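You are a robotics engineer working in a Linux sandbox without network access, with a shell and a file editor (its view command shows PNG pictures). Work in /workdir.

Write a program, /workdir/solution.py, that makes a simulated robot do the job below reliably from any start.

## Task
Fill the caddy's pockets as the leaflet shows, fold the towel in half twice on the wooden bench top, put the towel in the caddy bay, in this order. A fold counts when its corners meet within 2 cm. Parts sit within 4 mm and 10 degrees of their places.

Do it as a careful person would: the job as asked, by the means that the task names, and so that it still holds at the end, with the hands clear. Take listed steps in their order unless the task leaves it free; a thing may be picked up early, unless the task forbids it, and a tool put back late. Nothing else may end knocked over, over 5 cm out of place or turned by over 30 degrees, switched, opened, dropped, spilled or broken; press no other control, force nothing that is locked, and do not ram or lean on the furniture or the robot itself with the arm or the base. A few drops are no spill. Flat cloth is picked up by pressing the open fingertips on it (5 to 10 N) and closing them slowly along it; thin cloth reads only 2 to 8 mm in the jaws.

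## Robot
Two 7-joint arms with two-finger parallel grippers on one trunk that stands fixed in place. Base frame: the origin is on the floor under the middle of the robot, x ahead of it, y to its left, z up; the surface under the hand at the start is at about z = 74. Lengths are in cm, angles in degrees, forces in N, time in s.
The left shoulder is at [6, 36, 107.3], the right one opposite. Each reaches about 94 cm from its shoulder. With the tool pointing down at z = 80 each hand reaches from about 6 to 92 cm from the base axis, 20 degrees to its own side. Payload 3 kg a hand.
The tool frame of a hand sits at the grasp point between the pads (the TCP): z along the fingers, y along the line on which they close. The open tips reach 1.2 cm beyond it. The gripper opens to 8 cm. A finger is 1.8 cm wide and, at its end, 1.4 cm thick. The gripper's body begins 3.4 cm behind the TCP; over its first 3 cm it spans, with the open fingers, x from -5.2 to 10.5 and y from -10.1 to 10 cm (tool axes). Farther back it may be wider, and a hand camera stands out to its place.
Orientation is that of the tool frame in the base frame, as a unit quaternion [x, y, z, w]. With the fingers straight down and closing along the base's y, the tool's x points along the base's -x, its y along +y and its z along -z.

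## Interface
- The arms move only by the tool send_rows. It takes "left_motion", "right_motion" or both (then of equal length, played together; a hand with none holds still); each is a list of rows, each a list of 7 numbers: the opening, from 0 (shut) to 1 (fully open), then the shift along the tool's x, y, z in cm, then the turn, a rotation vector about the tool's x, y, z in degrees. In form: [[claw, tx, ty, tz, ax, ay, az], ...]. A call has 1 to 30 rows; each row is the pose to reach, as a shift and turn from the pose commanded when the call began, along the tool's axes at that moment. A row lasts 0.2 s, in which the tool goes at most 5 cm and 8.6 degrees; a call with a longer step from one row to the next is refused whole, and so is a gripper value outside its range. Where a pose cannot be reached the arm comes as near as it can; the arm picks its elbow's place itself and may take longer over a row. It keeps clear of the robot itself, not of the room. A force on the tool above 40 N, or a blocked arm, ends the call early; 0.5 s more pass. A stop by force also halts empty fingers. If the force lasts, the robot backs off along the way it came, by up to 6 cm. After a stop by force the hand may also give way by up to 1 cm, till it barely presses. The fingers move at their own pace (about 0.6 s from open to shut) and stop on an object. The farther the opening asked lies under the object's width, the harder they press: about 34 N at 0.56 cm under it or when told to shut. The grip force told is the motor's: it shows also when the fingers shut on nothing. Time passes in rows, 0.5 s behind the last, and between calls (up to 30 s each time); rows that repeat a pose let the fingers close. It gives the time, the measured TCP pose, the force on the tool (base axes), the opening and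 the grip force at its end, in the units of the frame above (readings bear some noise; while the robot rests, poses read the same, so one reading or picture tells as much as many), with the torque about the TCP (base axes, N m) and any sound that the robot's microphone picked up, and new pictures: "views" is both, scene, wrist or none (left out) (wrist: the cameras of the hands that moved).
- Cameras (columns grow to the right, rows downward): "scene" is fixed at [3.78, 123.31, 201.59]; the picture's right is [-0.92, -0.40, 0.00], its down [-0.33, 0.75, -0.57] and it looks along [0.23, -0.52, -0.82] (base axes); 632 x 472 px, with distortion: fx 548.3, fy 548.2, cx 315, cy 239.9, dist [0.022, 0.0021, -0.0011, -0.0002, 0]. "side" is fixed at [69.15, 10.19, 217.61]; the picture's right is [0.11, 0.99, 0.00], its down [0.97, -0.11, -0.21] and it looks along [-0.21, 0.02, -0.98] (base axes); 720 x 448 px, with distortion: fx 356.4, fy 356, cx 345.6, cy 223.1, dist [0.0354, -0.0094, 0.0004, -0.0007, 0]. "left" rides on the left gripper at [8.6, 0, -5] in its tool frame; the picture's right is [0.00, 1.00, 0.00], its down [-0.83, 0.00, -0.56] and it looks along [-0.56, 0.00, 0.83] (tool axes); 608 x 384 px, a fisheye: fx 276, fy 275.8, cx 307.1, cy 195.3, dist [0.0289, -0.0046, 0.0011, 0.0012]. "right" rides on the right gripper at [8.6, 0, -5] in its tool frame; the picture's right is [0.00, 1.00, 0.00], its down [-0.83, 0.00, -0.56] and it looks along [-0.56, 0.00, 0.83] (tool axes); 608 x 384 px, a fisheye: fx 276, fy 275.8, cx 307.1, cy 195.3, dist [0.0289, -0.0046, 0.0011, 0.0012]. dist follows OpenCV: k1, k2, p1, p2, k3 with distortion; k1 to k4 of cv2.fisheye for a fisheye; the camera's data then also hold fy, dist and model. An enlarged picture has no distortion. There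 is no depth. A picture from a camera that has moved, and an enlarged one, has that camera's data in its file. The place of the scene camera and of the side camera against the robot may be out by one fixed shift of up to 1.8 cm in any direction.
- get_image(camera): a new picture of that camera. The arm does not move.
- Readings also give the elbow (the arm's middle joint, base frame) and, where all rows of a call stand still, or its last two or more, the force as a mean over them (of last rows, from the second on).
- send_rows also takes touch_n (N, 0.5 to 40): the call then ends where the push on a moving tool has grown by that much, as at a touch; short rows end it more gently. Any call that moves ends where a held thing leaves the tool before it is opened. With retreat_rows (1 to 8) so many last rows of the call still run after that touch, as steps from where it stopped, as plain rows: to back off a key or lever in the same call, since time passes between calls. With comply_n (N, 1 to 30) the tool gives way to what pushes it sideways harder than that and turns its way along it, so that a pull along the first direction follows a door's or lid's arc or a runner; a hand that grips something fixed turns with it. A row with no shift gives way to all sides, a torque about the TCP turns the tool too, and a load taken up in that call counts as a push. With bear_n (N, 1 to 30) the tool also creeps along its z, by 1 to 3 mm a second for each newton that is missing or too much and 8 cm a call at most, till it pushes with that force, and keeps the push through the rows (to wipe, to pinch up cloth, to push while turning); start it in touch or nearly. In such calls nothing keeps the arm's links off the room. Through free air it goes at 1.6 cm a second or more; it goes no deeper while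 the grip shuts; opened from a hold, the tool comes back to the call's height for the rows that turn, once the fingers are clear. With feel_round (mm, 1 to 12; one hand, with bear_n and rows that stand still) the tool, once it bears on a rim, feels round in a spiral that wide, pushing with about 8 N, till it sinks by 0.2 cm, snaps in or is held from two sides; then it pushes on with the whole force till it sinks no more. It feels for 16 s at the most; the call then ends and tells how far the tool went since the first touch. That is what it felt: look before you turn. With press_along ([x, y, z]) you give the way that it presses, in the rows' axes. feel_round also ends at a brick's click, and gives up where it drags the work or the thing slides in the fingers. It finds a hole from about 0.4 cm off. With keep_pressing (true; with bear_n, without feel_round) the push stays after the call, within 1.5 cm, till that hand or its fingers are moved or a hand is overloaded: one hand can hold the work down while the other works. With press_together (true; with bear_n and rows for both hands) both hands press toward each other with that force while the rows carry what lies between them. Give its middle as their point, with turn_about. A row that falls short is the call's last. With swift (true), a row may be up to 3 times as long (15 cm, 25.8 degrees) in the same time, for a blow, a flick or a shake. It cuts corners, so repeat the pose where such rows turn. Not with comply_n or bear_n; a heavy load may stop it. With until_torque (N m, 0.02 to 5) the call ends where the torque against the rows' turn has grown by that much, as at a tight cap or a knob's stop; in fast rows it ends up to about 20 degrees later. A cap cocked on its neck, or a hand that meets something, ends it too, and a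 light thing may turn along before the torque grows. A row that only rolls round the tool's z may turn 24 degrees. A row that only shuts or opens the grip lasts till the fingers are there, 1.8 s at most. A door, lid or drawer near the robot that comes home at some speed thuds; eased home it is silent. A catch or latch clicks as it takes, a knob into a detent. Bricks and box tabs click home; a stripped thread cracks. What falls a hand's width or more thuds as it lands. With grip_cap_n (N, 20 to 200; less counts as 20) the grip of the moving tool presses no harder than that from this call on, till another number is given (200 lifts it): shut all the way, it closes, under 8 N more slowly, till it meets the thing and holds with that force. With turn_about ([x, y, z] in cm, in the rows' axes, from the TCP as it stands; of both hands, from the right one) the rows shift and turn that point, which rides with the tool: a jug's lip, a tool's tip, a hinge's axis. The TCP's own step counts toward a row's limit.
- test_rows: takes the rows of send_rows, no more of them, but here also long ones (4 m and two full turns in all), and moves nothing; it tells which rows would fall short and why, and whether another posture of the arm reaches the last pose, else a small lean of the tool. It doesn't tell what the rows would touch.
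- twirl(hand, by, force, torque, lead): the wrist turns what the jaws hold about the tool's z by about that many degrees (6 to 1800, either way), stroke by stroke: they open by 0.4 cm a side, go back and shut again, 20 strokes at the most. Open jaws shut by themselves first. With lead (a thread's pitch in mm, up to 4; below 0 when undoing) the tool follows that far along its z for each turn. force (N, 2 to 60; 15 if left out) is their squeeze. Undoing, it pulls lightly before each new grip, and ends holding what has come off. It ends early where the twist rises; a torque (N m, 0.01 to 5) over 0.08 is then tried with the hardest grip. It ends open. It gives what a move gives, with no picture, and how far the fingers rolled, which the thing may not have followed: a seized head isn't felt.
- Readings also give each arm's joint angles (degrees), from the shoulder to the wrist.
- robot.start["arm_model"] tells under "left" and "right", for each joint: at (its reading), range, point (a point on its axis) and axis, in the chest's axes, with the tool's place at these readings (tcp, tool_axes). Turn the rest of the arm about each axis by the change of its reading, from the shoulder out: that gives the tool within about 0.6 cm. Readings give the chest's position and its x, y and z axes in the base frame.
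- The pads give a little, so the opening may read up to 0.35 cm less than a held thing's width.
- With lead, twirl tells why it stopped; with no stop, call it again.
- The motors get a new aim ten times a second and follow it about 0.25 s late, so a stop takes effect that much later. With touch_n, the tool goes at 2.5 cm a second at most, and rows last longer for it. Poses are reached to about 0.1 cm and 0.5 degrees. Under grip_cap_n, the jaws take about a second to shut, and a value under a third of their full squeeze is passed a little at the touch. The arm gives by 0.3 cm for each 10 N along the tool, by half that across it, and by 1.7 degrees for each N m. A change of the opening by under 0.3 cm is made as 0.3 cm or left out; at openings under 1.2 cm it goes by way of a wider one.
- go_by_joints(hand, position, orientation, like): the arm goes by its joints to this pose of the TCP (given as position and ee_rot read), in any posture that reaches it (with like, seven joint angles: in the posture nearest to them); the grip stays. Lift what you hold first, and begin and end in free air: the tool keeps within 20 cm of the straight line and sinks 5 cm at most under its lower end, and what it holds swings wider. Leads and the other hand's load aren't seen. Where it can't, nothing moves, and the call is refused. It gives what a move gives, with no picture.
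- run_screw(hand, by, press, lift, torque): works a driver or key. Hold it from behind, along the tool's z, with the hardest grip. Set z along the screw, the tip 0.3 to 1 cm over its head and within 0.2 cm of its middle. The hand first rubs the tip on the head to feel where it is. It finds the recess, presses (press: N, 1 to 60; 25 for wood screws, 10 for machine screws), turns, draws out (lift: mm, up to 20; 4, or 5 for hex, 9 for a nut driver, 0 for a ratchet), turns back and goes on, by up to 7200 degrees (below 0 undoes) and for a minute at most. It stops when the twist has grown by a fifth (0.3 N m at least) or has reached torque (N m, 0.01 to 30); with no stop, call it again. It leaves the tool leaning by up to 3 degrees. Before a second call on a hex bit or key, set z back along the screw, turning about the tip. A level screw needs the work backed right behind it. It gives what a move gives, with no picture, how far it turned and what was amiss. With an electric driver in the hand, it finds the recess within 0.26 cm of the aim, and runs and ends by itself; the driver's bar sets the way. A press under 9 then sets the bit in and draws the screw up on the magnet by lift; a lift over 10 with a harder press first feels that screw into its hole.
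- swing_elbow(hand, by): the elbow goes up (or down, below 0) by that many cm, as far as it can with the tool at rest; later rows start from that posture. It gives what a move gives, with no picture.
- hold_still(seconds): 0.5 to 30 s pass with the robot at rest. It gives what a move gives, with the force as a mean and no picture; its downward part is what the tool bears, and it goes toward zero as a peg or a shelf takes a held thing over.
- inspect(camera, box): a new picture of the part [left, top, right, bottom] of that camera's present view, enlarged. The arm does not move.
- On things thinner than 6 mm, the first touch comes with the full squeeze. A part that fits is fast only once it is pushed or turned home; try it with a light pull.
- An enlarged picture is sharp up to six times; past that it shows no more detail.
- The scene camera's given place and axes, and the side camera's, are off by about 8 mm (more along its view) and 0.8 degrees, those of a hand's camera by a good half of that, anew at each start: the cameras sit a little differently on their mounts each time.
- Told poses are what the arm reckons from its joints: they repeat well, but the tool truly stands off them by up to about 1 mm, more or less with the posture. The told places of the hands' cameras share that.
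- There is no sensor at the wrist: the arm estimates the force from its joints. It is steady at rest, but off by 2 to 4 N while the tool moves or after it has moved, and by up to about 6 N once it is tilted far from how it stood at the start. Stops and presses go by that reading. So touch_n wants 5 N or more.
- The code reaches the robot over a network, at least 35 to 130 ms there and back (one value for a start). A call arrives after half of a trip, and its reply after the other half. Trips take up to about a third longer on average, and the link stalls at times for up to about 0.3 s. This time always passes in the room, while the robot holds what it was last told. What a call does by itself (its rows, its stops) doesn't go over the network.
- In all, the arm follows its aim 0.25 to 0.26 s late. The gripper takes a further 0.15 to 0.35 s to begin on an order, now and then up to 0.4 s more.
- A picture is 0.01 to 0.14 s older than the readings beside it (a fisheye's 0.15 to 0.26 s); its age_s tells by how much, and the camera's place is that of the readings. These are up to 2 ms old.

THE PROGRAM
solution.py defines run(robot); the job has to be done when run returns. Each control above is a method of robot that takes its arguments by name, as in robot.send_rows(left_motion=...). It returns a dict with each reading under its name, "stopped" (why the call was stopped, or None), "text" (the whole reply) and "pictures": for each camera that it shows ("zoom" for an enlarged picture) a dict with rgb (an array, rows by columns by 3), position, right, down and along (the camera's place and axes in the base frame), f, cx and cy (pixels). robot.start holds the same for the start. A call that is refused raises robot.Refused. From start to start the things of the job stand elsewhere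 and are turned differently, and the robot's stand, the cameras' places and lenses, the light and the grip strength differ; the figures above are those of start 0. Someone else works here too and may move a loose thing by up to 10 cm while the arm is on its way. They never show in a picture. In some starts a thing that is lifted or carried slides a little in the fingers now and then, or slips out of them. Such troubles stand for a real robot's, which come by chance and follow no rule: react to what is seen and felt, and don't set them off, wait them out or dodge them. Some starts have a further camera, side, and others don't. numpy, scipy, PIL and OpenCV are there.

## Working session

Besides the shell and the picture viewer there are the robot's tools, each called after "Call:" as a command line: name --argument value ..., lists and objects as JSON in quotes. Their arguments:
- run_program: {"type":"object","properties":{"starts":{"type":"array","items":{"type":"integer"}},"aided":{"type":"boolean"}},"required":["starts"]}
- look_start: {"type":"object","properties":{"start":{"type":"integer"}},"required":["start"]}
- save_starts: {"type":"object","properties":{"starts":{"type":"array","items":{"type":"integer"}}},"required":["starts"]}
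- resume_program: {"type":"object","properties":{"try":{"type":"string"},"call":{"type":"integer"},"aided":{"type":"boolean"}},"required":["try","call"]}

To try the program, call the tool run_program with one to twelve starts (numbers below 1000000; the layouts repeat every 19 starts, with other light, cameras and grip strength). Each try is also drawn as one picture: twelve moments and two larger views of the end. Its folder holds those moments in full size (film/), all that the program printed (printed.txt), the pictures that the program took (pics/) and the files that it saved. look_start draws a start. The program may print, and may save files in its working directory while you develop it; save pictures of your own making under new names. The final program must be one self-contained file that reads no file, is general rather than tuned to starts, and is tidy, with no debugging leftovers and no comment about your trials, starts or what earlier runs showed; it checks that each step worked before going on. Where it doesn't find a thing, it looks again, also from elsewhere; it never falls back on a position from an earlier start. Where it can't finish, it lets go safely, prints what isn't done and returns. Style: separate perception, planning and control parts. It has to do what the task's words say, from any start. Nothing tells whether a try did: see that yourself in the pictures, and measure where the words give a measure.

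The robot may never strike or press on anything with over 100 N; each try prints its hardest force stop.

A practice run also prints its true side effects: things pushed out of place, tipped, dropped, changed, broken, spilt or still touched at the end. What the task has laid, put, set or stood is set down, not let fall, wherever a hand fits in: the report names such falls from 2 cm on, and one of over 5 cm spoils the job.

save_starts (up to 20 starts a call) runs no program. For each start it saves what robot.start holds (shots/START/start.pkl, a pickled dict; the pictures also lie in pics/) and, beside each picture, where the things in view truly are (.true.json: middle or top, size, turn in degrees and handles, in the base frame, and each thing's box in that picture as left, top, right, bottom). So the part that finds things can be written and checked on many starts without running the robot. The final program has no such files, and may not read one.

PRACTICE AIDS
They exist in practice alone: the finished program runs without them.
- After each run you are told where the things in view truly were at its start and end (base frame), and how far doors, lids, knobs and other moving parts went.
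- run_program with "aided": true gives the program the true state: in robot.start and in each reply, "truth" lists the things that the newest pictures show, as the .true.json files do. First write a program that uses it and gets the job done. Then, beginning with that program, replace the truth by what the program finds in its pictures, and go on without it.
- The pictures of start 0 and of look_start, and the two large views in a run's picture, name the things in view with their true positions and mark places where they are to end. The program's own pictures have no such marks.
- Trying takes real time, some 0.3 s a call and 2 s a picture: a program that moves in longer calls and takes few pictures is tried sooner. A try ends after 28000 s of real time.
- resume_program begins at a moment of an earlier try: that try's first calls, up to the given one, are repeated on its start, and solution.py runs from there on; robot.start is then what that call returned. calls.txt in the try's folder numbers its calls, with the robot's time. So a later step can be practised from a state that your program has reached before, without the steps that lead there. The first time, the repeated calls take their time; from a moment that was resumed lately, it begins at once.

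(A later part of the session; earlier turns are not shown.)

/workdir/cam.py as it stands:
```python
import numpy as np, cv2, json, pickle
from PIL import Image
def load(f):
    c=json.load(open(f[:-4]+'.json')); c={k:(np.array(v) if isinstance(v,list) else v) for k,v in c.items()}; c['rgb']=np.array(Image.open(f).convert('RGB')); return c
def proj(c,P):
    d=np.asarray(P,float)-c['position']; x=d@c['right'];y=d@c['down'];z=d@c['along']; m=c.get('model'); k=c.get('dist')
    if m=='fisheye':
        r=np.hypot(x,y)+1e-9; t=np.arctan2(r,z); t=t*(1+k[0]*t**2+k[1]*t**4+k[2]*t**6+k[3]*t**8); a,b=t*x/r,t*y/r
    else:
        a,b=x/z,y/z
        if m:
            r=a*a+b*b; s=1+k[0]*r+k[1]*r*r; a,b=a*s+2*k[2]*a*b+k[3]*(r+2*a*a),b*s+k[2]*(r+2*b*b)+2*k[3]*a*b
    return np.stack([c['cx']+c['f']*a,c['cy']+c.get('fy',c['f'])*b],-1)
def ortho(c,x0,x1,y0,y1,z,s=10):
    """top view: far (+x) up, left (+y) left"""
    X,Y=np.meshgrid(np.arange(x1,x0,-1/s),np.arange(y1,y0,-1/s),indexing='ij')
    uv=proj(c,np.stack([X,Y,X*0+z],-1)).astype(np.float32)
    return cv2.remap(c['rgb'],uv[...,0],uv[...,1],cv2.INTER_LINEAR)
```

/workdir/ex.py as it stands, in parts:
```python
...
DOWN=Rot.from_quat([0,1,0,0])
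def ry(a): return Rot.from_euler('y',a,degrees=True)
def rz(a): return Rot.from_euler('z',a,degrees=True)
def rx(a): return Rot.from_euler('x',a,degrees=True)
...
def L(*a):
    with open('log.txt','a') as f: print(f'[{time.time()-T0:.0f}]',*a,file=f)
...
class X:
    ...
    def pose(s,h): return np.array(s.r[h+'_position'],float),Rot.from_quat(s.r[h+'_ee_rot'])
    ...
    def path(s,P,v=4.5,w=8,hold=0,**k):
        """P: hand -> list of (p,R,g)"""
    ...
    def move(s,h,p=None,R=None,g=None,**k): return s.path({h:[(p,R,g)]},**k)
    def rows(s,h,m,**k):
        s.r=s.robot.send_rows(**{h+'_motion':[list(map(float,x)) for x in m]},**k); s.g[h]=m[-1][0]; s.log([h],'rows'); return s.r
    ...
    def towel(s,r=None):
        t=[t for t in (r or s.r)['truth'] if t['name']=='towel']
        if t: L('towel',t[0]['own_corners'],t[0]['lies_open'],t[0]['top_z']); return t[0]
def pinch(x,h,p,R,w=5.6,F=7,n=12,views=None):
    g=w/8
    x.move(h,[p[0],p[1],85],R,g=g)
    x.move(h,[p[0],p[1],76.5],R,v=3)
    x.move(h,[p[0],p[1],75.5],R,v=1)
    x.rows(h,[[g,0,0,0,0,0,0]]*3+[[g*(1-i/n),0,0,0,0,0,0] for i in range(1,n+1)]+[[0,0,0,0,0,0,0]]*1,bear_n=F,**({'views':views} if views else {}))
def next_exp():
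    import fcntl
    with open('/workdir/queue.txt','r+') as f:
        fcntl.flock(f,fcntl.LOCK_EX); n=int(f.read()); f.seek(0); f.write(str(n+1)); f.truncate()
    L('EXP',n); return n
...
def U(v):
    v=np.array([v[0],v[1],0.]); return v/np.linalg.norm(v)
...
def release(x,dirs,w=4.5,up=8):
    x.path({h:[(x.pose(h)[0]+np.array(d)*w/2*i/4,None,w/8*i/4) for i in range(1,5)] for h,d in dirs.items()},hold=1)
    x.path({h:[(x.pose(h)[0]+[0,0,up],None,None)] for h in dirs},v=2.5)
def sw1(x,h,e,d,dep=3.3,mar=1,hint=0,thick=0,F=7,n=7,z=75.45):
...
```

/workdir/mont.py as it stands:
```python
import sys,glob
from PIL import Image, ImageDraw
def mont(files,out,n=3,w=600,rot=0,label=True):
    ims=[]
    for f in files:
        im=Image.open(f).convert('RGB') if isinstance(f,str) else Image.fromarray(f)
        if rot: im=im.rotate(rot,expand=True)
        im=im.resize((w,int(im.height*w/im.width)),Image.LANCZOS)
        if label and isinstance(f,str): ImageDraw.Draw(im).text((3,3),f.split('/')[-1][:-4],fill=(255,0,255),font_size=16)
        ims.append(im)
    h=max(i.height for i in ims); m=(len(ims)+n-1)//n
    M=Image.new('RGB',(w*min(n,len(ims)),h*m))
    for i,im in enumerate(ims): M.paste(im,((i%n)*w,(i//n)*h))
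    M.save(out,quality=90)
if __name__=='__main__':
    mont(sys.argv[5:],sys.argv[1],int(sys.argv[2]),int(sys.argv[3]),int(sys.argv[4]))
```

```bash
cd /workdir && for r in 019 020; do cut -c1-130 runs/${r}_start1/log.txt | tail -n +6; done; python3 mont.py v/a.jpg 5 380 0 $(ls runs/019_start1/pics/*_left.png | tail -5) $(ls runs/020_start1/pics/*_left.png | tail -5)
```

```text
[17] rows 145.3  l [45.5, 37.52, 76.04] F[2.0, 0.4, 9.6] w0.7 g16.4
[19] towel [[38.8, 27.9, 74.3], [37.1, 27.1, 74.1], [38.1, 28.1, 76.8], [38.1, 28.4, 75.7]] 0.23 78.0
[31]  148.5  l [39.37, 37.56, 93.65] F[-1.4, -0.4, 0.3] w0.45 g7.9
[33] towel [[42.4, 34.7, 79.3], [43.9, 34.9, 78.9], [42.1, 30.8, 83.4], [41.4, 32.5, 81.9]] 0.1 95.8
[54]  154.2  l [49.99, 7.0, 94.01] F[0.73, 0.17, 1.03] w0.38 g4.4
[56] towel [[53.1, 10.2, 79.7], [52.5, 12.5, 79.5], [55.4, 8.7, 82.9], [54.9, 9.3, 82.2]] 0.1 96.0
[69]  158.2  l [50.0, 16.46, 77.37] F[-0.3, 0.0, 3.6] w0.4 g5.1
[70] towel [[52.0, 10.9, 74.7], [51.0, 14.7, 74.6], [59.0, 9.6, 75.2], [57.6, 9.2, 74.7]] 0.2 79.4
[89]  165.2  l [50.02, 16.45, 77.26] F[0.1, 0.58, 2.12] w5.0 g0.0
[94]  166.6  l [50.01, 16.47, 85.26] F[0.1, 0.7, 1.8] w5.0 g0.1
[95]  168.4  l [58.04, 13.99, 102.06] F[-0.7, 1.0, 2.1] w8.0 g0.1
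[96] towel [[52.0, 10.9, 74.7], [51.1, 14.7, 74.7], [59.2, 9.8, 74.7], [58.2, 9.3, 74.7]] 0.23 79.5
[19] rows 145.3  l [44.35, 34.96, 75.58] F[1.2, -0.8, 6.2] w0.35 g37.7
[22] towel [[39.6, 28.5, 74.3], [38.4, 27.6, 74.1], [38.0, 28.3, 76.0], [38.1, 28.8, 74.7]] 0.2 79.2
[36]  148.5  l [38.12, 35.09, 93.83] F[-0.4, -0.8, -0.1] w0.35 g37.8
[38] towel [[39.1, 30.8, 82.6], [39.3, 30.2, 82.5], [35.2, 28.6, 86.7], [36.7, 29.2, 86.6]] 0.1 97.5
[60]  153.7  l [50.1, 6.99, 93.92] F[0.95, 0.29, 2.46] w0.35 g38.2
[63] towel [[53.7, 8.8, 82.4], [54.6, 9.0, 82.6], [56.5, 4.2, 86.6], [55.7, 6.5, 86.4]] 0.1 97.4
[77]  157.8  l [49.97, 16.44, 77.3] F[-0.2, 1.2, 2.7] w0.35 g37.9
[79] towel [[54.5, 11.2, 74.7], [53.7, 11.1, 74.7], [57.5, 11.0, 76.3], [56.4, 11.2, 74.9]] 0.15 80.9
[85]  160.2  l [49.95, 16.44, 77.31] F[-0.32, 0.46, 1.59] w5.05 g0.0
[89]  161.8  l [49.96, 16.47, 85.26] F[0.9, 1.6, 2.3] w5.05 g0.1
[92]  163.7  l [58.01, 13.94, 102.05] F[-2.2, -0.1, 0.6] w8.0 g0.1
[93] towel [[54.6, 11.0, 74.7], [53.8, 11.0, 74.7], [57.8, 10.8, 76.1], [56.6, 11.0, 74.8]] 0.19 79.7
```

View /workdir/v/a.jpg

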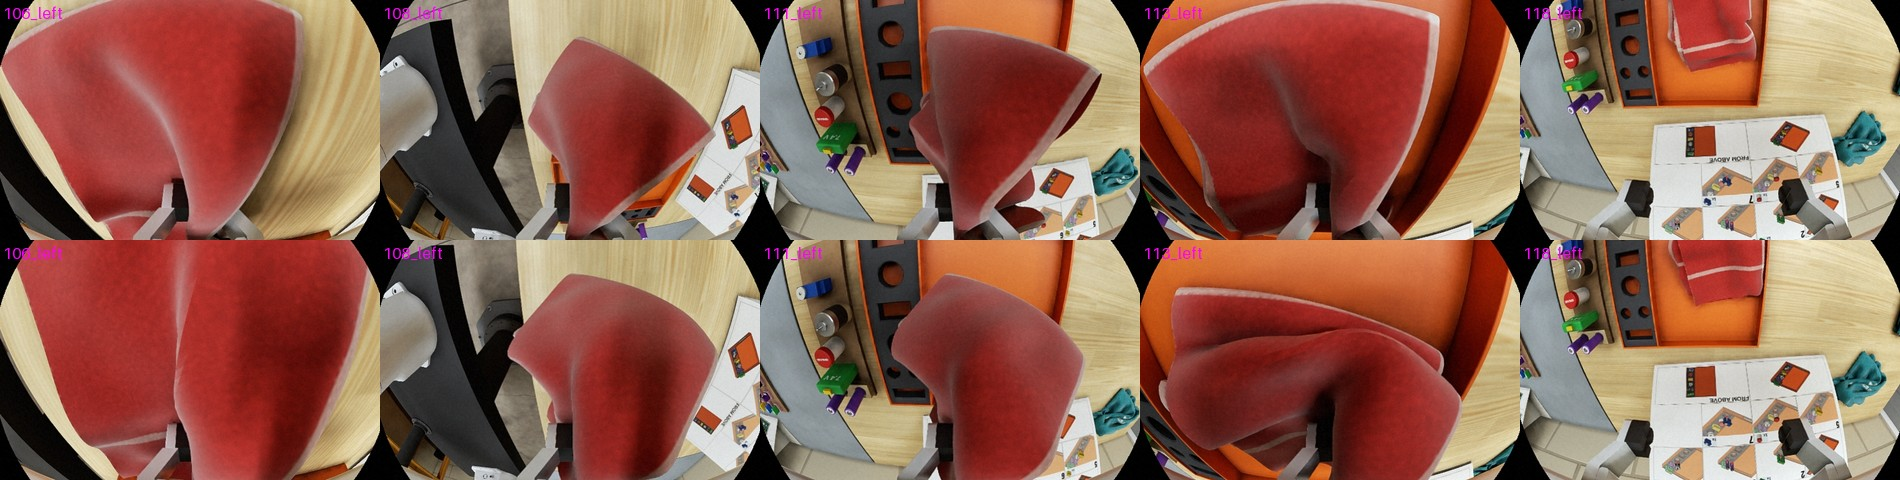

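```bash
cd /workdir
echo 0 > queue.txt
cat > solution.py <<'E'
import sys; sys.path.insert(0,'/workdir')
from ex import *
def run(robot):
    x=X(robot); e=next_exp(); h='left'
    def corners(cam='left'): return np.array(x.towel(robot.get_image(camera=cam))['own_corners'])
    C=corners()
    w=[7,8][e]
    pinch(x,h,[42.5,30.4+w/2],DOWN,w=w,F=[14,22][e],n=14)
    corners()
    p=x.pose(h)[0]
    x.path({h:[([p[0],p[1]+1,80],DOWN,None),([p[0],p[1]+5,88],None,None),([p[0],p[1]+10,96],None,None)]},v=2,hold=1); corners()
    if x.pose(h)[0][2]<94 or x.r['left_width']<.05: return
    x.path({h:[([50,30,96],rz(-45)*DOWN,None),([59,13,96],rz(-90)*DOWN,None)]},v=2,w=5,hold=2); corners()
    x.path({h:[([59,13,91],None,None),([57,13,88],None,None),([47,13,79],None,None),([45,13,77],None,None)]},v=1.5); corners()
    release(x,{h:[0,0,0]},w=6)
    x.move(h,[50,13,102],rz(-90)*DOWN,1); corners()
E
```

```text
(no output)
```

Call:
resume_program --try "015_start1" --call 74 --aided true

```text
start 1: the program ran to its end; ended at 167 s after 16 calls; force stops 0; side effects: none; picture: runs/021_start1/film.png
truly, at the start (base frame, cm): spare servo middle [42.7, -13.2, 77.2], turned -90.0 degrees; grease pot middle [53.1, -13.2, 77.6], turned -90.0 degrees; fuse case middle [33.2, -6.3, 75.1], turned 42.0 degrees; spare motor middle [47.6, -10.3, 78.5], turned -105.0 degrees; purple cell middle [62.9, -11.0, 78.6], turned -90.0 degrees; purple cell middle [62.9, -15.4, 78.6], turned -90.0 degrees; battery pack middle [58.0, -13.2, 78.7], turned -90.0 degrees; towel middle [54.8, 45.4, 75.9], its own corners [[59.0, 45.1, 74.1], [61.9, 56.2, 74.1], [54.7, 58.2, 74.1], [41.8, 39.1, 74.1]], 31% lying open; wooden bench top top [67.5, 37.0, 74.0], turned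 90.0 degrees; caddy bay top [50.5, 13.0, 74.6], turned -90.0 degrees; spares board middle [50.5, -13.2, 75.2], turned -90.0 degrees; pit caddy middle [50.5, 9.0, 75.5], turned -90.0 degrees; pit kit leaflet middle [79.9, 22.0, 87.3], turned -86.0 degrees
truly, at the end (base frame, cm): spare servo middle [42.7, -13.2, 77.2], turned -90.0 degrees; grease pot middle [53.1, -13.2, 77.6], turned -90.0 degrees; fuse case middle [33.2, -6.3, 75.1], turned 42.0 degrees; spare motor middle [47.6, -10.3, 78.5], turned -105.0 degrees; purple cell middle [62.9, -11.0, 78.6], turned -90.0 degrees; purple cell middle [62.9, -15.4, 78.6], turned -90.0 degrees; battery pack middle [58.0, -13.2, 78.7], turned -90.0 degrees; towel middle [50.4, 12.3, 75.8], its own corners [[46.7, 20.3, 75.6], [47.6, 18.5, 74.7], [40.3, 17.2, 75.7], [40.8, 17.1, 74.7]], 23% lying open; wooden bench top top [67.5, 37.0, 74.0], turned 90.0 degrees; caddy bay top [50.5, 13.0, 74.6], turned -90.0 degrees; pit caddy middle [50.5, 9.0, 75.5], turned -90.0 degrees; spares board middle [50.5, -13.2, 75.2], turned -90.0 degrees; pit kit leaflet middle [79.9, 22.0, 87.3], turned -86.0 degrees; processor module middle [57.1, -52.8, 76.4], turned -90.0 degrees
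```

Call:
resume_program --try "015_start1" --call 74 --aided true

```text
start 1: the program ran to its end; ended at 147 s after 8 calls; force stops 1, the hardest at 40 N; side effects: none; picture: runs/022_start1/film.png
truly, at the start (base frame, cm): spare servo middle [42.7, -13.2, 77.2], turned -90.0 degrees; grease pot middle [53.1, -13.2, 77.6], turned -90.0 degrees; fuse case middle [33.2, -6.3, 75.1], turned 42.0 degrees; spare motor middle [47.6, -10.3, 78.5], turned -105.0 degrees; purple cell middle [62.9, -11.0, 78.6], turned -90.0 degrees; purple cell middle [62.9, -15.4, 78.6], turned -90.0 degrees; battery pack middle [58.0, -13.2, 78.7], turned -90.0 degrees; towel middle [54.8, 45.4, 75.9], its own corners [[59.0, 45.1, 74.1], [61.9, 56.2, 74.1], [54.7, 58.2, 74.1], [41.8, 39.1, 74.1]], 31% lying open; wooden bench top top [67.5, 37.0, 74.0], turned 90.0 degrees; caddy bay top [50.5, 13.0, 74.6], turned -90.0 degrees; spares board middle [50.5, -13.2, 75.2], turned -90.0 degrees; pit caddy middle [50.5, 9.0, 75.5], turned -90.0 degrees; pit kit leaflet middle [79.9, 22.0, 87.3], turned -86.0 degrees
truly, at the end (base frame, cm): spare servo middle [42.7, -13.2, 77.2], turned -90.0 degrees; grease pot middle [53.1, -13.2, 77.6], turned -90.0 degrees; fuse case middle [33.2, -6.3, 75.1], turned 42.0 degrees; spare motor middle [47.6, -10.3, 78.5], turned -105.0 degrees; purple cell middle [62.9, -11.0, 78.6], turned -90.0 degrees; purple cell middle [62.9, -15.4, 78.6], turned -90.0 degrees; battery pack middle [58.0, -13.2, 78.7], turned -90.0 degrees; towel middle [43.2, 37.8, 74.6], its own corners [[39.2, 28.6, 74.3], [37.1, 28.0, 74.1], [38.0, 28.6, 76.1], [37.8, 29.2, 74.9]], 26% lying open; wooden bench top top [67.5, 37.0,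 74.0], turned 90.0 degrees; caddy bay top [50.5, 13.0, 74.6], turned -90.0 degrees; spares board middle [50.5, -13.2, 75.2], turned -90.0 degrees; pit caddy middle [50.5, 9.0, 75.5], turned -90.0 degrees; folded team t-shirt middle [48.9, 77.7, 77.1], turned -89.0 degrees; folded team t-shirt middle [49.8, 78.2, 75.0], turned -91.0 degrees; team t-shirt middle [78.5, 60.8, 76.6], its own corners (two of the hem, then the upper outer ends) [[84.0, 63.1, 74.6], [81.4, 58.5, 74.2], [77.6, 64.2, 74.1], [78.6, 46.2, 74.7]], the middle of its top edge [74.5, 57.0, 74.2], 20% lying open; processor module middle [57.1, -52.8, 76.4], turned -90.0 degrees
```

```bash
cd /workdir && for r in 021 022; do cut -c1-130 runs/${r}_start1/log.txt | tail -n +5; done; python3 mont.py v/a.jpg 5 380 0 $(ls runs/021_start1/pics/*_left.png | tail -5) $(ls runs/022_start1/pics/*_left.png | tail -5)
```

```text
[9]  140.8  l [42.51, 33.88, 75.68] F[-1.1, -0.9, 7.0] w7.0 g0.0
[33] rows 147.7 stopped in row 16 (left hand): the held thing left the tool; the comma l [42.61, 33.95, 75.74] F[-0.85, -0.88, 13.
[33]    TEXT stopped in row 16 (left hand): the held thing left the tool; the commanded pose is now the measured one
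[35] towel [[40.8, 29.5, 74.2], [37.6, 29.2, 74.1], [41.2, 31.4, 77.4], [39.2, 30.3, 76.3]] 0.2 79.2
[49]  151.3  l [42.54, 44.03, 95.99] F[0.0, -0.7, 0.3] w0.42 g33.3
[51] towel [[37.8, 43.2, 90.2], [41.9, 40.4, 84.9], [39.4, 40.3, 94.9], [38.2, 41.0, 92.6]] 0.09 98.0
[68]  156.5  l [58.86, 12.89, 95.93] F[0.9, 0.5, 0.98] w0.42 g33.1
[71] towel [[58.4, 17.5, 90.1], [55.3, 13.1, 84.7], [55.2, 16.4, 94.6], [55.9, 17.2, 92.4]] 0.09 97.7
[86]  160.9  l [45.1, 13.09, 77.02] F[1.3, 0.7, 3.8] w0.42 g33.0
[88] towel [[46.1, 20.2, 75.4], [47.4, 18.8, 74.7], [41.2, 15.5, 77.2], [41.3, 17.2, 75.0]] 0.19 79.3
[96]  163.4  l [45.09, 13.08, 77.04] F[1.13, 0.75, 3.53] w6.03 g0.2
[98]  164.9  l [45.07, 13.07, 85.0] F[-1.5, 0.3, 2.5] w6.03 g0.1
[100]  166.5  l [50.01, 13.04, 102.07] F[-0.8, 0.0, 1.3] w8.0 g0.2
[102] towel [[46.7, 20.3, 75.6], [47.6, 18.5, 74.7], [40.3, 17.2, 75.7], [40.8, 17.1, 74.7]] 0.23 78.4
[7]  140.5  l [42.53, 34.43, 75.66] F[0.0, 0.5, 9.5] w8.0 g0.1
[13] rows 142.5 stopped in row 4 (left hand): the force on the tool passed its limit a l [42.67, 34.43, 75.67] F[-2.14, -0.31, 20.
[13]    TEXT stops so far: 1, the hardest at 40 N | stopped in row 4 (left hand): the force on the tool passed its limit at 40 N (
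[15] towel [[39.3, 28.8, 74.3], [37.2, 28.1, 74.1], [38.3, 28.7, 76.0], [37.9, 29.3, 74.9]] 0.26 76.5
[20]  146.8  l [42.64, 44.31, 95.99] F[-0.9, 0.8, 1.4] w0.0 g29.1
[20]    TEXT stops so far: 1, the hardest at 40 N
[22] towel [[39.2, 28.6, 74.3], [37.1, 28.0, 74.1], [38.0, 28.6, 76.1], [37.8, 29.2, 74.9]] 0.26 76.4
```

View /workdir/v/a.jpg

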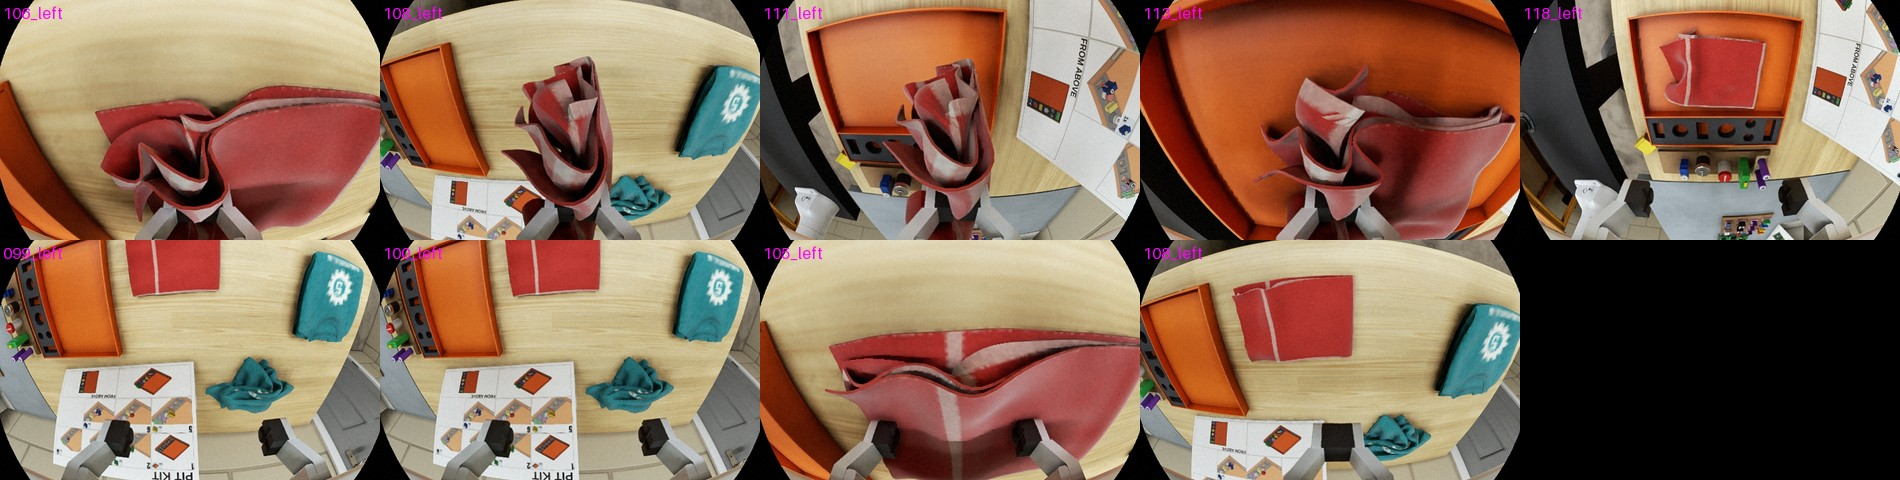

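```bash
cd /workdir && python3 - <<'E'
from cam import *
c=load('runs/011_start1/pics/054_left.png'); a=ortho(c,-10,45,10,70,74,10)
c=load('runs/011_start1/pics/062_left.png'); b=ortho(c,-10,45,10,70,74,10)
c=load('start0/pics/000_side.png'); d=ortho(c,-20,90,-60,90,74,5)
Image.fromarray(np.hstack([a,b,d])).save('v/a.png')
E
```

```text
(no output)
```

View /workdir/v/a.png

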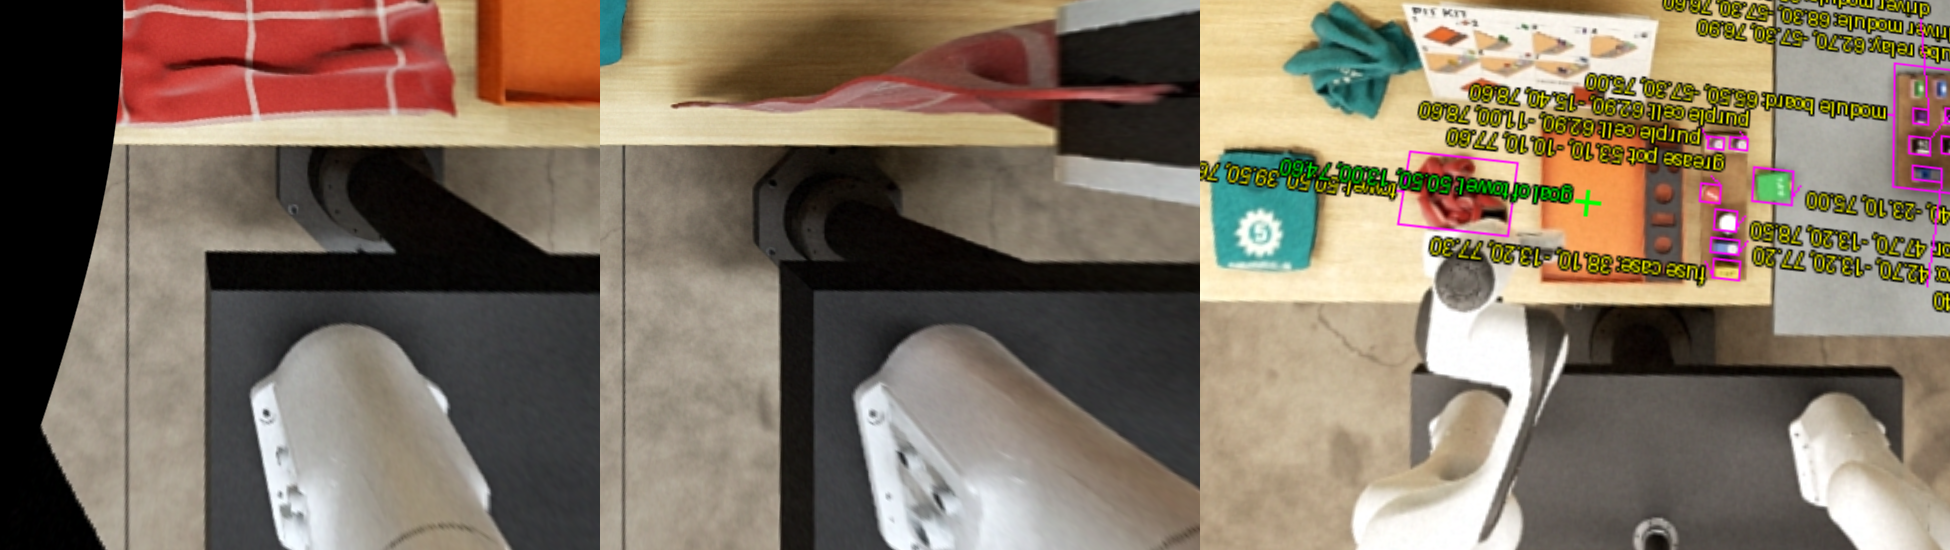

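```bash
cd /workdir
echo 0 > queue.txt
cat >> ex.py <<'E'
def slide(x,h,p,yaw,D,turn=0,w=7,F=6):
    R=rz(yaw)*DOWN; g=w/8
    x.move(h,[p[0],p[1],84],R,g); x.move(h,[p[0],p[1],77.5],R,v=3); x.move(h,[p[0],p[1],75.8],R,v=.6)
    n=int(max(np.linalg.norm(D)/1.2,abs(turn)/4,2))+1; t=R.inv().apply([D[0],D[1],0])
    x.rows(h,[[g,0,0,0,0,0,0]]*2+[[g,*(t*i/n),0,0,-turn*i/n] for i in range(1,n+1)],bear_n=F)
    x.move(h,x.pose(h)[0]+[0,0,8],v=2)
E
cat > solution.py <<'E'
import sys; sys.path.insert(0,'/workdir')
from ex import *
def run(robot):
    x=X(robot); e=next_exp(); h='left'
    def corners(cam='left'): return np.array(x.towel(robot.get_image(camera=cam))['own_corners'])
    C=corners()
    slide(x,h,[43.5,38],0,[-5,19]); corners()
    slide(x,h,[38.5,57],0,[-5.5,0]); corners()
    T=60; Y=[53.5,57][e]; R0=rz(-90)*DOWN; R=ry(-T)*R0; zt=R.apply([0,0,1]); up=np.array([-zt[2],0,zt[0]])
    x.path({h:[([33,Y,92],R0,None),([25,Y,84],R,7/8)]}); corners(); L(x.r['left_joint angles'],x.r['left_elbow'])
    G=np.array([29.2,Y,75.0])
    x.path({h:[(G-zt*6-up*1.5,None,None)]},v=2); corners(); L(x.r['left_joint angles'],x.r['left_elbow'])
    x.path({h:[(G-up*1.0,None,None)]},v=1.5); corners()
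    x.path({h:[(G-up*(1-i/6),None,7/8*(1-i/6)) for i in range(1,7)]},hold=2); corners()
    x.path({h:[(G+[2,0,3],ry(-45)*R0,None),(G+[7,0,11],ry(-15)*R0,None),([41,Y,95],R0,None)]},v=2,w=5,hold=1); corners()
    if x.pose(h)[0][2]<92 or x.r['left_width']<.05: return
    xx=[55,50.5][e]
    x.path({h:[([50,25,95],rz(-135)*DOWN,None),([xx,6.5,95],rz(-180)*DOWN,None)]},v=2,w=5,hold=2); corners()
    x.path({h:[([xx,6,89.5],None,None),([xx,9,85],None,None),([xx,16,79],rx(-15)*rz(-180)*DOWN,None),([xx,18,77.3],rx(-25)*rz(-180)*DOWN,None)]},v=1.5); corners()
    release(x,{h:[0,0,0]},w=3)
    x.move(h,[43,13,102],rz(-180)*DOWN,1); corners()
E
```

```text
(no output)
```

Call:
resume_program --try "015_start1" --call 74 --aided true

```text
start 1: the program ran to its end; ended at 162 s after 23 calls; force stops 0; side effects: none; picture: runs/023_start1/film.png
truly, at the start (base frame, cm): spare servo middle [42.7, -13.2, 77.2], turned -90.0 degrees; grease pot middle [53.1, -13.2, 77.6], turned -90.0 degrees; fuse case middle [33.2, -6.3, 75.1], turned 42.0 degrees; spare motor middle [47.6, -10.3, 78.5], turned -105.0 degrees; purple cell middle [62.9, -11.0, 78.6], turned -90.0 degrees; purple cell middle [62.9, -15.4, 78.6], turned -90.0 degrees; battery pack middle [58.0, -13.2, 78.7], turned -90.0 degrees; towel middle [54.8, 45.4, 75.9], its own corners [[59.0, 45.1, 74.1], [61.9, 56.2, 74.1], [54.7, 58.2, 74.1], [41.8, 39.1, 74.1]], 31% lying open; wooden bench top top [67.5, 37.0, 74.0], turned 90.0 degrees; caddy bay top [50.5, 13.0, 74.6], turned -90.0 degrees; spares board middle [50.5, -13.2, 75.2], turned -90.0 degrees; pit caddy middle [50.5, 9.0, 75.5], turned -90.0 degrees; pit kit leaflet middle [79.9, 22.0, 87.3], turned -86.0 degrees
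truly, at the end (base frame, cm): spare servo middle [42.7, -13.2, 77.2], turned -90.0 degrees; grease pot middle [53.1, -13.2, 77.6], turned -90.0 degrees; fuse case middle [33.2, -6.3, 75.1], turned 42.0 degrees; spare motor middle [47.6, -10.3, 78.5], turned -105.0 degrees; purple cell middle [62.9, -11.0, 78.6], turned -90.0 degrees; purple cell middle [62.9, -15.4, 78.6], turned -90.0 degrees; battery pack middle [58.0, -13.2, 78.7], turned -90.0 degrees; towel middle [33.1, 56.3, 74.0], its own corners [[29.7, 47.5, 70.0], [29.2, 46.5, 70.9], [27.5, 46.8, 73.2], [28.3, 47.3, 72.5]], 24% lying open; wooden bench top top [67.5, 37.0, 74.0], turned 90.0 degrees; caddy bay top [50.5, 13.0, 74.6], turned -90.0 degrees; spares board middle [50.5, -13.2, 75.2], turned -90.0 degrees; folded team t-shirt middle [48.9, 77.7, 77.1], turned -89.0 degrees; folded team t-shirt middle [49.8, 78.2, 75.0], turned -91.0 degrees; pit caddy middle [50.5, 9.0, 75.5], turned -90.0 degrees; processor module middle [57.1, -52.8, 76.4], turned -90.0 degrees
```

```bash
cd /workdir && for r in 023; do cut -c1-170 runs/${r}_start1/log.txt | tail -n +5; done; python3 mont.py v/a.jpg 4 440 0 $(ls runs/023_start1/pics/*_left.png | tail -10) runs/023_start1/film/0[67]*
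```

```text
[6]  140.4  l [43.39, 37.97, 75.78] F[0.9, 0.5, 3.2] w7.0 g0.0
[17] rows 144.8  l [38.5, 56.95, 75.61] F[2.6, -0.6, 6.4] w7.0 g0.0
[21]  146.2  l [38.51, 56.91, 83.49] F[-1.3, 0.6, -0.1] w7.0 g0.1
[22] towel [[34.1, 47.2, 74.3], [32.3, 46.3, 74.1], [32.9, 47.2, 76.5], [33.1, 47.8, 75.1]] 0.27 76.5
[23]  147.2  l [38.5, 57.02, 84.02] F[0.0, -0.1, 1.2] w7.0 g0.2
[23]  148.5  l [38.49, 57.05, 77.5] F[-0.6, 0.9, 2.2] w7.0 g0.1
[25]  149.7  l [38.49, 56.98, 75.75] F[0.9, -0.3, 2.3] w7.0 g0.2
[30] rows 151.7  l [33.0, 56.97, 75.59] F[2.3, -1.5, 6.6] w7.0 g0.0
[33]  153.3  l [33.0, 56.94, 83.41] F[1.7, 0.5, 1.6] w7.0 g0.1
[35] towel [[29.7, 47.5, 70.0], [29.2, 46.5, 70.9], [27.5, 46.8, 73.2], [28.3, 47.3, 72.5]] 0.24 76.3
[38]  157.0  l [31.41, 53.57, 90.5] F[0.5, 0.1, 1.1] w7.0 g0.0
[38]    TEXT left hand out of reach, approached as far as the arm can: row 14 (row 14: the arm would meet the robot's body; short by 0.6 cm and 3.0 degrees)
[39] towel [[29.7, 47.5, 70.0], [29.2, 46.5, 70.9], [27.5, 46.8, 73.2], [28.3, 47.3, 72.5]] 0.24 76.3
[39] [6.5, -40.8, -63.8, 173.7, -56.8, 32.2, -92.4] [-10.9, 45.39, 133.6]
[40]  158.0  l [31.47, 53.5, 90.48] F[0.3, 0.0, 0.8] w7.0 g0.0
[40]    TEXT left hand out of reach, approached as far as the arm can: row 1 (row 1: the arm would meet the robot's body; short by 1.8 cm and 0.0 degrees)
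[41] towel [[29.7, 47.5, 70.0], [29.2, 46.5, 70.9], [27.5, 46.8, 73.2], [28.3, 47.3, 72.5]] 0.24 76.3
[41] [6.6, -40.7, -63.7, 173.7, -56.7, 32.2, -92.4] [-10.9, 45.41, 133.71]
[42]  159.0  l [31.48, 53.52, 90.38] F[-0.3, 0.9, 0.5] w7.0 g0.1
[42]    TEXT left hand out of reach, approached as far as the arm can: row 1 (row 1: the arm would meet the robot's body; short by 1.3 cm and 0.0 degrees)
[43] towel [[29.7, 47.5, 70.0], [29.2, 46.5, 70.9], [27.5, 46.8, 73.2], [28.3, 47.3, 72.5]] 0.24 76.3
[44]  160.5  l [31.48, 53.52, 90.39] F[-0.4, 0.7, 0.4] w5.8 g0.1
[44]    TEXT left hand out of reach, approached as far as the arm can: row 1 (row 1: the arm would meet the robot's body; short by 4.1 cm and 0.0 degrees)
[45] towel [[29.7, 47.5, 70.0], [29.2, 46.5, 70.9], [27.5, 46.8, 73.2], [28.3, 47.3, 72.5]] 0.24 76.3
[46]  162.0  l [31.48, 53.52, 90.39] F[-0.4, 0.7, 0.4] w0.0 g25.7
[46]    TEXT left hand out of reach, approached as far as the arm can: row 1 (row 1: the arm would meet the robot's body; short by 1.8 cm and 5.0 degrees)
[48] towel [[29.7, 47.5, 70.0], [29.2, 46.5, 70.9], [27.5, 46.8, 73.2], [28.3, 47.3, 72.5]] 0.24 76.3
```

View /workdir/v/a.jpg

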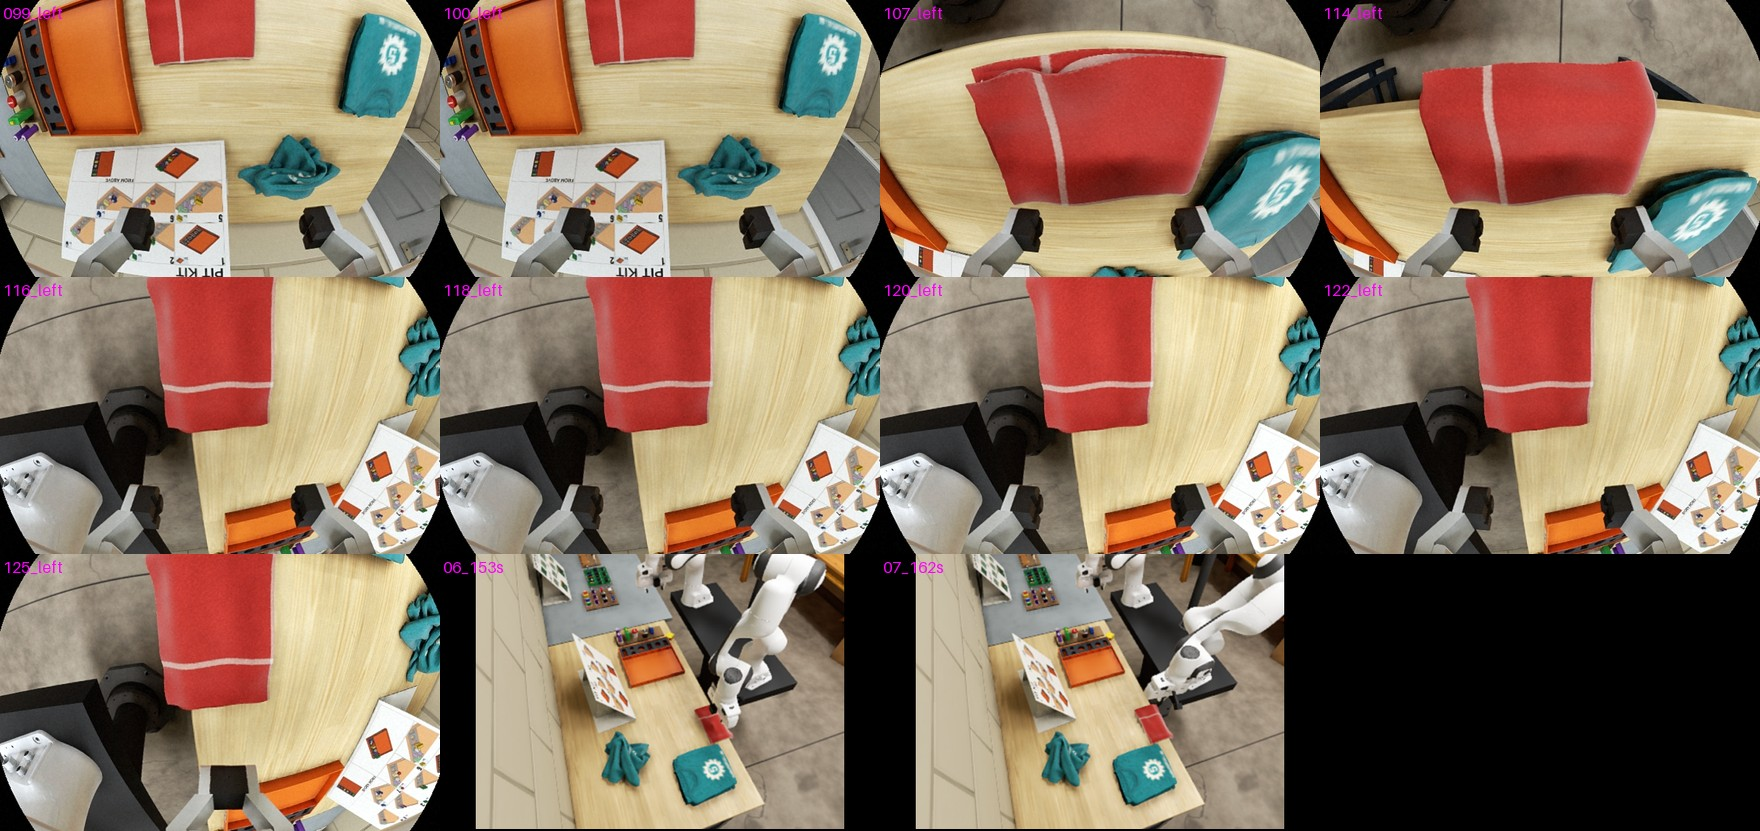

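```bash
cd /workdir
echo 0 > queue.txt
cat > solution.py <<'E'
import sys; sys.path.insert(0,'/workdir')
from ex import *
def run(robot):
    x=X(robot); e=next_exp(); h='left'
    def corners(cam='left'): return np.array(x.towel(robot.get_image(camera=cam))['own_corners'])
    C=corners()
    d=U([13,19.5])
    if e==0: yaw=sw1(x,h,[50,47.3],d,dep=4.5,mar=.8,hint=0,thick=.3,z=75.45,n=8)
    if e==1: yaw=sw1(x,h,[47.5,47.8],[0,1],dep=4.2,mar=1.2,hint=0,thick=.3,z=75.45,n=8)
    corners()
    p=x.pose(h)[0]*[1,1,0]
    x.path({h:[(p-d*1+[0,0,80],rz(yaw)*DOWN,None),(p-d*6+[0,0,89],None,None),(p-d*16+[0,0,98],None,None),(p-d*17+[0,0,102],None,None)]},v=2,hold=1); corners()
    if x.pose(h)[0][2]<94 or x.r['left_width']<.05: return
    d=rz(90).apply(d); t=np.array([60,7,0.])
    x.path({h:[(t+d*1+[0,0,102],rz(yaw+90)*DOWN,None)]},v=2,w=5,hold=2); corners()
    x.path({h:[(t+d*1+[0,0,97],None,None),(t+d*5+[0,0,92],None,None),(t+d*17+[0,0,81],None,None),(t+d*20+[0,0,77.3],None,None)]},v=1.5); corners()
    release(x,{h:[0,0,0]},w=4)
    x.move(h,[50,18,102],rz(90)*DOWN,1); corners()
E
```

```text
(no output)
```

Call:
resume_program --try "015_start1" --call 74 --aided true

```text
start 1: the program ran to its end; ended at 170 s after 16 calls; force stops 0; side effects: none; picture: runs/024_start1/film.png
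truly, at the start (base frame, cm): spare servo middle [42.7, -13.2, 77.2], turned -90.0 degrees; grease pot middle [53.1, -13.2, 77.6], turned -90.0 degrees; fuse case middle [33.2, -6.3, 75.1], turned 42.0 degrees; spare motor middle [47.6, -10.3, 78.5], turned -105.0 degrees; purple cell middle [62.9, -11.0, 78.6], turned -90.0 degrees; purple cell middle [62.9, -15.4, 78.6], turned -90.0 degrees; battery pack middle [58.0, -13.2, 78.7], turned -90.0 degrees; towel middle [54.8, 45.4, 75.9], its own corners [[59.0, 45.1, 74.1], [61.9, 56.2, 74.1], [54.7, 58.2, 74.1], [41.8, 39.1, 74.1]], 31% lying open; wooden bench top top [67.5, 37.0, 74.0], turned 90.0 degrees; caddy bay top [50.5, 13.0, 74.6], turned -90.0 degrees; spares board middle [50.5, -13.2, 75.2], turned -90.0 degrees; pit caddy middle [50.5, 9.0, 75.5], turned -90.0 degrees; pit kit leaflet middle [79.9, 22.0, 87.3], turned -86.0 degrees
truly, at the end (base frame, cm): spare servo middle [42.7, -13.2, 77.2], turned -90.0 degrees; grease pot middle [53.1, -13.2, 77.6], turned -90.0 degrees; fuse case middle [33.2, -6.3, 75.1], turned 42.0 degrees; spare motor middle [47.6, -10.3, 78.5], turned -105.0 degrees; purple cell middle [62.9, -11.0, 78.6], turned -90.0 degrees; purple cell middle [62.9, -15.4, 78.6], turned -90.0 degrees; battery pack middle [58.0, -13.2, 78.7], turned -90.0 degrees; towel middle [48.6, 12.4, 75.7], its own corners [[53.1, 5.4, 74.7], [54.1, 5.3, 74.7], [55.2, 4.1, 77.3], [55.8, 5.8, 75.2]], 22% lying open; wooden bench top top [67.5, 37.0, 74.0], turned 90.0 degrees; caddy bay top [50.5, 13.0, 74.6], turned -90.0 degrees; spares board middle [50.5, -13.2, 75.2], turned -90.0 degrees; pit caddy middle [50.5, 9.0, 75.5], turned -90.0 degrees; pit kit leaflet middle [79.9, 22.0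, 87.3], turned -86.0 degrees; processor module middle [57.1, -52.8, 76.4], turned -90.0 degrees
```

Call:
resume_program --try "015_start1" --call 74 --aided true

```text
start 1: the program ran to its end; ended at 166 s after 16 calls; force stops 0; side effects: none; picture: runs/025_start1/film.png
truly, at the start (base frame, cm): spare servo middle [42.7, -13.2, 77.2], turned -90.0 degrees; grease pot middle [53.1, -13.2, 77.6], turned -90.0 degrees; fuse case middle [33.2, -6.3, 75.1], turned 42.0 degrees; spare motor middle [47.6, -10.3, 78.5], turned -105.0 degrees; purple cell middle [62.9, -11.0, 78.6], turned -90.0 degrees; purple cell middle [62.9, -15.4, 78.6], turned -90.0 degrees; battery pack middle [58.0, -13.2, 78.7], turned -90.0 degrees; towel middle [54.8, 45.4, 75.9], its own corners [[59.0, 45.1, 74.1], [61.9, 56.2, 74.1], [54.7, 58.2, 74.1], [41.8, 39.1, 74.1]], 31% lying open; wooden bench top top [67.5, 37.0, 74.0], turned 90.0 degrees; caddy bay top [50.5, 13.0, 74.6], turned -90.0 degrees; spares board middle [50.5, -13.2, 75.2], turned -90.0 degrees; pit caddy middle [50.5, 9.0, 75.5], turned -90.0 degrees; pit kit leaflet middle [79.9, 22.0, 87.3], turned -86.0 degrees
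truly, at the end (base frame, cm): spare servo middle [42.7, -13.2, 77.2], turned -90.0 degrees; grease pot middle [53.1, -13.2, 77.6], turned -90.0 degrees; fuse case middle [33.2, -6.3, 75.1], turned 42.0 degrees; spare motor middle [47.6, -10.3, 78.5], turned -105.0 degrees; purple cell middle [62.9, -11.0, 78.6], turned -90.0 degrees; purple cell middle [62.9, -15.4, 78.6], turned -90.0 degrees; battery pack middle [58.0, -13.2, 78.7], turned -90.0 degrees; towel middle [49.1, 12.8, 75.8], its own corners [[50.6, 3.3, 77.1], [56.4, 7.2, 74.7], [56.1, 5.4, 76.7], [56.1, 6.0, 74.8]], 23% lying open; wooden bench top top [67.5, 37.0, 74.0], turned 90.0 degrees; caddy bay top [50.5, 13.0, 74.6], turned -90.0 degrees; spares board middle [50.5, -13.2, 75.2], turned -90.0 degrees; pit caddy middle [50.5, 9.0, 75.5], turned -90.0 degrees; pit kit leaflet middle [79.9, 22.0, 87.3], turned -86.0 degrees; processor module middle [57.1, -52.8, 76.4], turned -90.0 degrees
```

```bash
cd /workdir && for r in 024 025; do grep -E "towel|rows|TEXT" runs/${r}_start1/log.txt | cut -c1-130; done; python3 mont.py v/a.jpg 5 380 0 $(ls runs/024_start1/pics/*_left.png | tail -5) $(ls runs/025_start1/pics/*_left.png | tail -5)
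```

```text
[2] towel [[38.8, 28.6, 74.3], [37.0, 27.9, 74.1], [37.9, 28.7, 77.2], [37.9, 29.2, 75.8]] 0.26 77.2
[16] rows 144.1  l [47.57, 43.54, 75.55] F[0.6, 2.9, 7.8] w0.35 g37.7
[18] towel [[38.9, 28.5, 74.3], [37.2, 27.8, 74.1], [38.2, 28.6, 77.2], [38.1, 29.1, 75.8]] 0.24 77.2
[34] towel [[37.2, 34.3, 80.8], [37.2, 34.2, 79.5], [34.8, 32.0, 82.9], [36.9, 31.7, 82.4]] 0.1 102.5
[50] towel [[53.8, 5.4, 80.8], [54.2, 5.7, 79.6], [56.7, 3.4, 83.0], [56.4, 5.7, 82.4]] 0.1 102.4
[68] towel [[53.1, 5.5, 74.7], [54.0, 5.5, 74.8], [54.9, 4.4, 77.5], [55.6, 6.1, 75.4]] 0.21 81.2
[89] towel [[53.1, 5.4, 74.7], [54.1, 5.3, 74.7], [55.2, 4.1, 77.3], [55.8, 5.8, 75.2]] 0.22 79.3
[2] towel [[38.8, 28.6, 74.3], [37.0, 27.9, 74.1], [37.9, 28.7, 77.2], [37.9, 29.2, 75.8]] 0.26 77.2
[17] rows 143.9  l [47.53, 43.61, 75.55] F[0.1, 3.6, 8.1] w0.33 g38.0
[19] towel [[38.3, 28.9, 74.3], [36.5, 28.4, 74.1], [37.4, 28.9, 77.2], [37.4, 29.5, 75.8]] 0.23 77.2
[35] towel [[29.2, 30.7, 83.7], [35.5, 32.2, 79.4], [30.1, 26.8, 85.0], [31.0, 28.6, 84.3]] 0.08 102.8
[52] towel [[57.9, -0.7, 83.3], [57.1, 5.4, 79.4], [61.9, 0.4, 85.0], [60.0, 1.2, 84.2]] 0.09 103.1
[71] towel [[50.6, 3.3, 77.1], [56.4, 7.2, 74.7], [56.0, 5.5, 76.8], [56.1, 6.1, 74.8]] 0.21 79.6
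[82] towel [[50.6, 3.3, 77.1], [56.4, 7.2, 74.7], [56.1, 5.4, 76.7], [56.1, 6.0, 74.8]] 0.23 78.4
```

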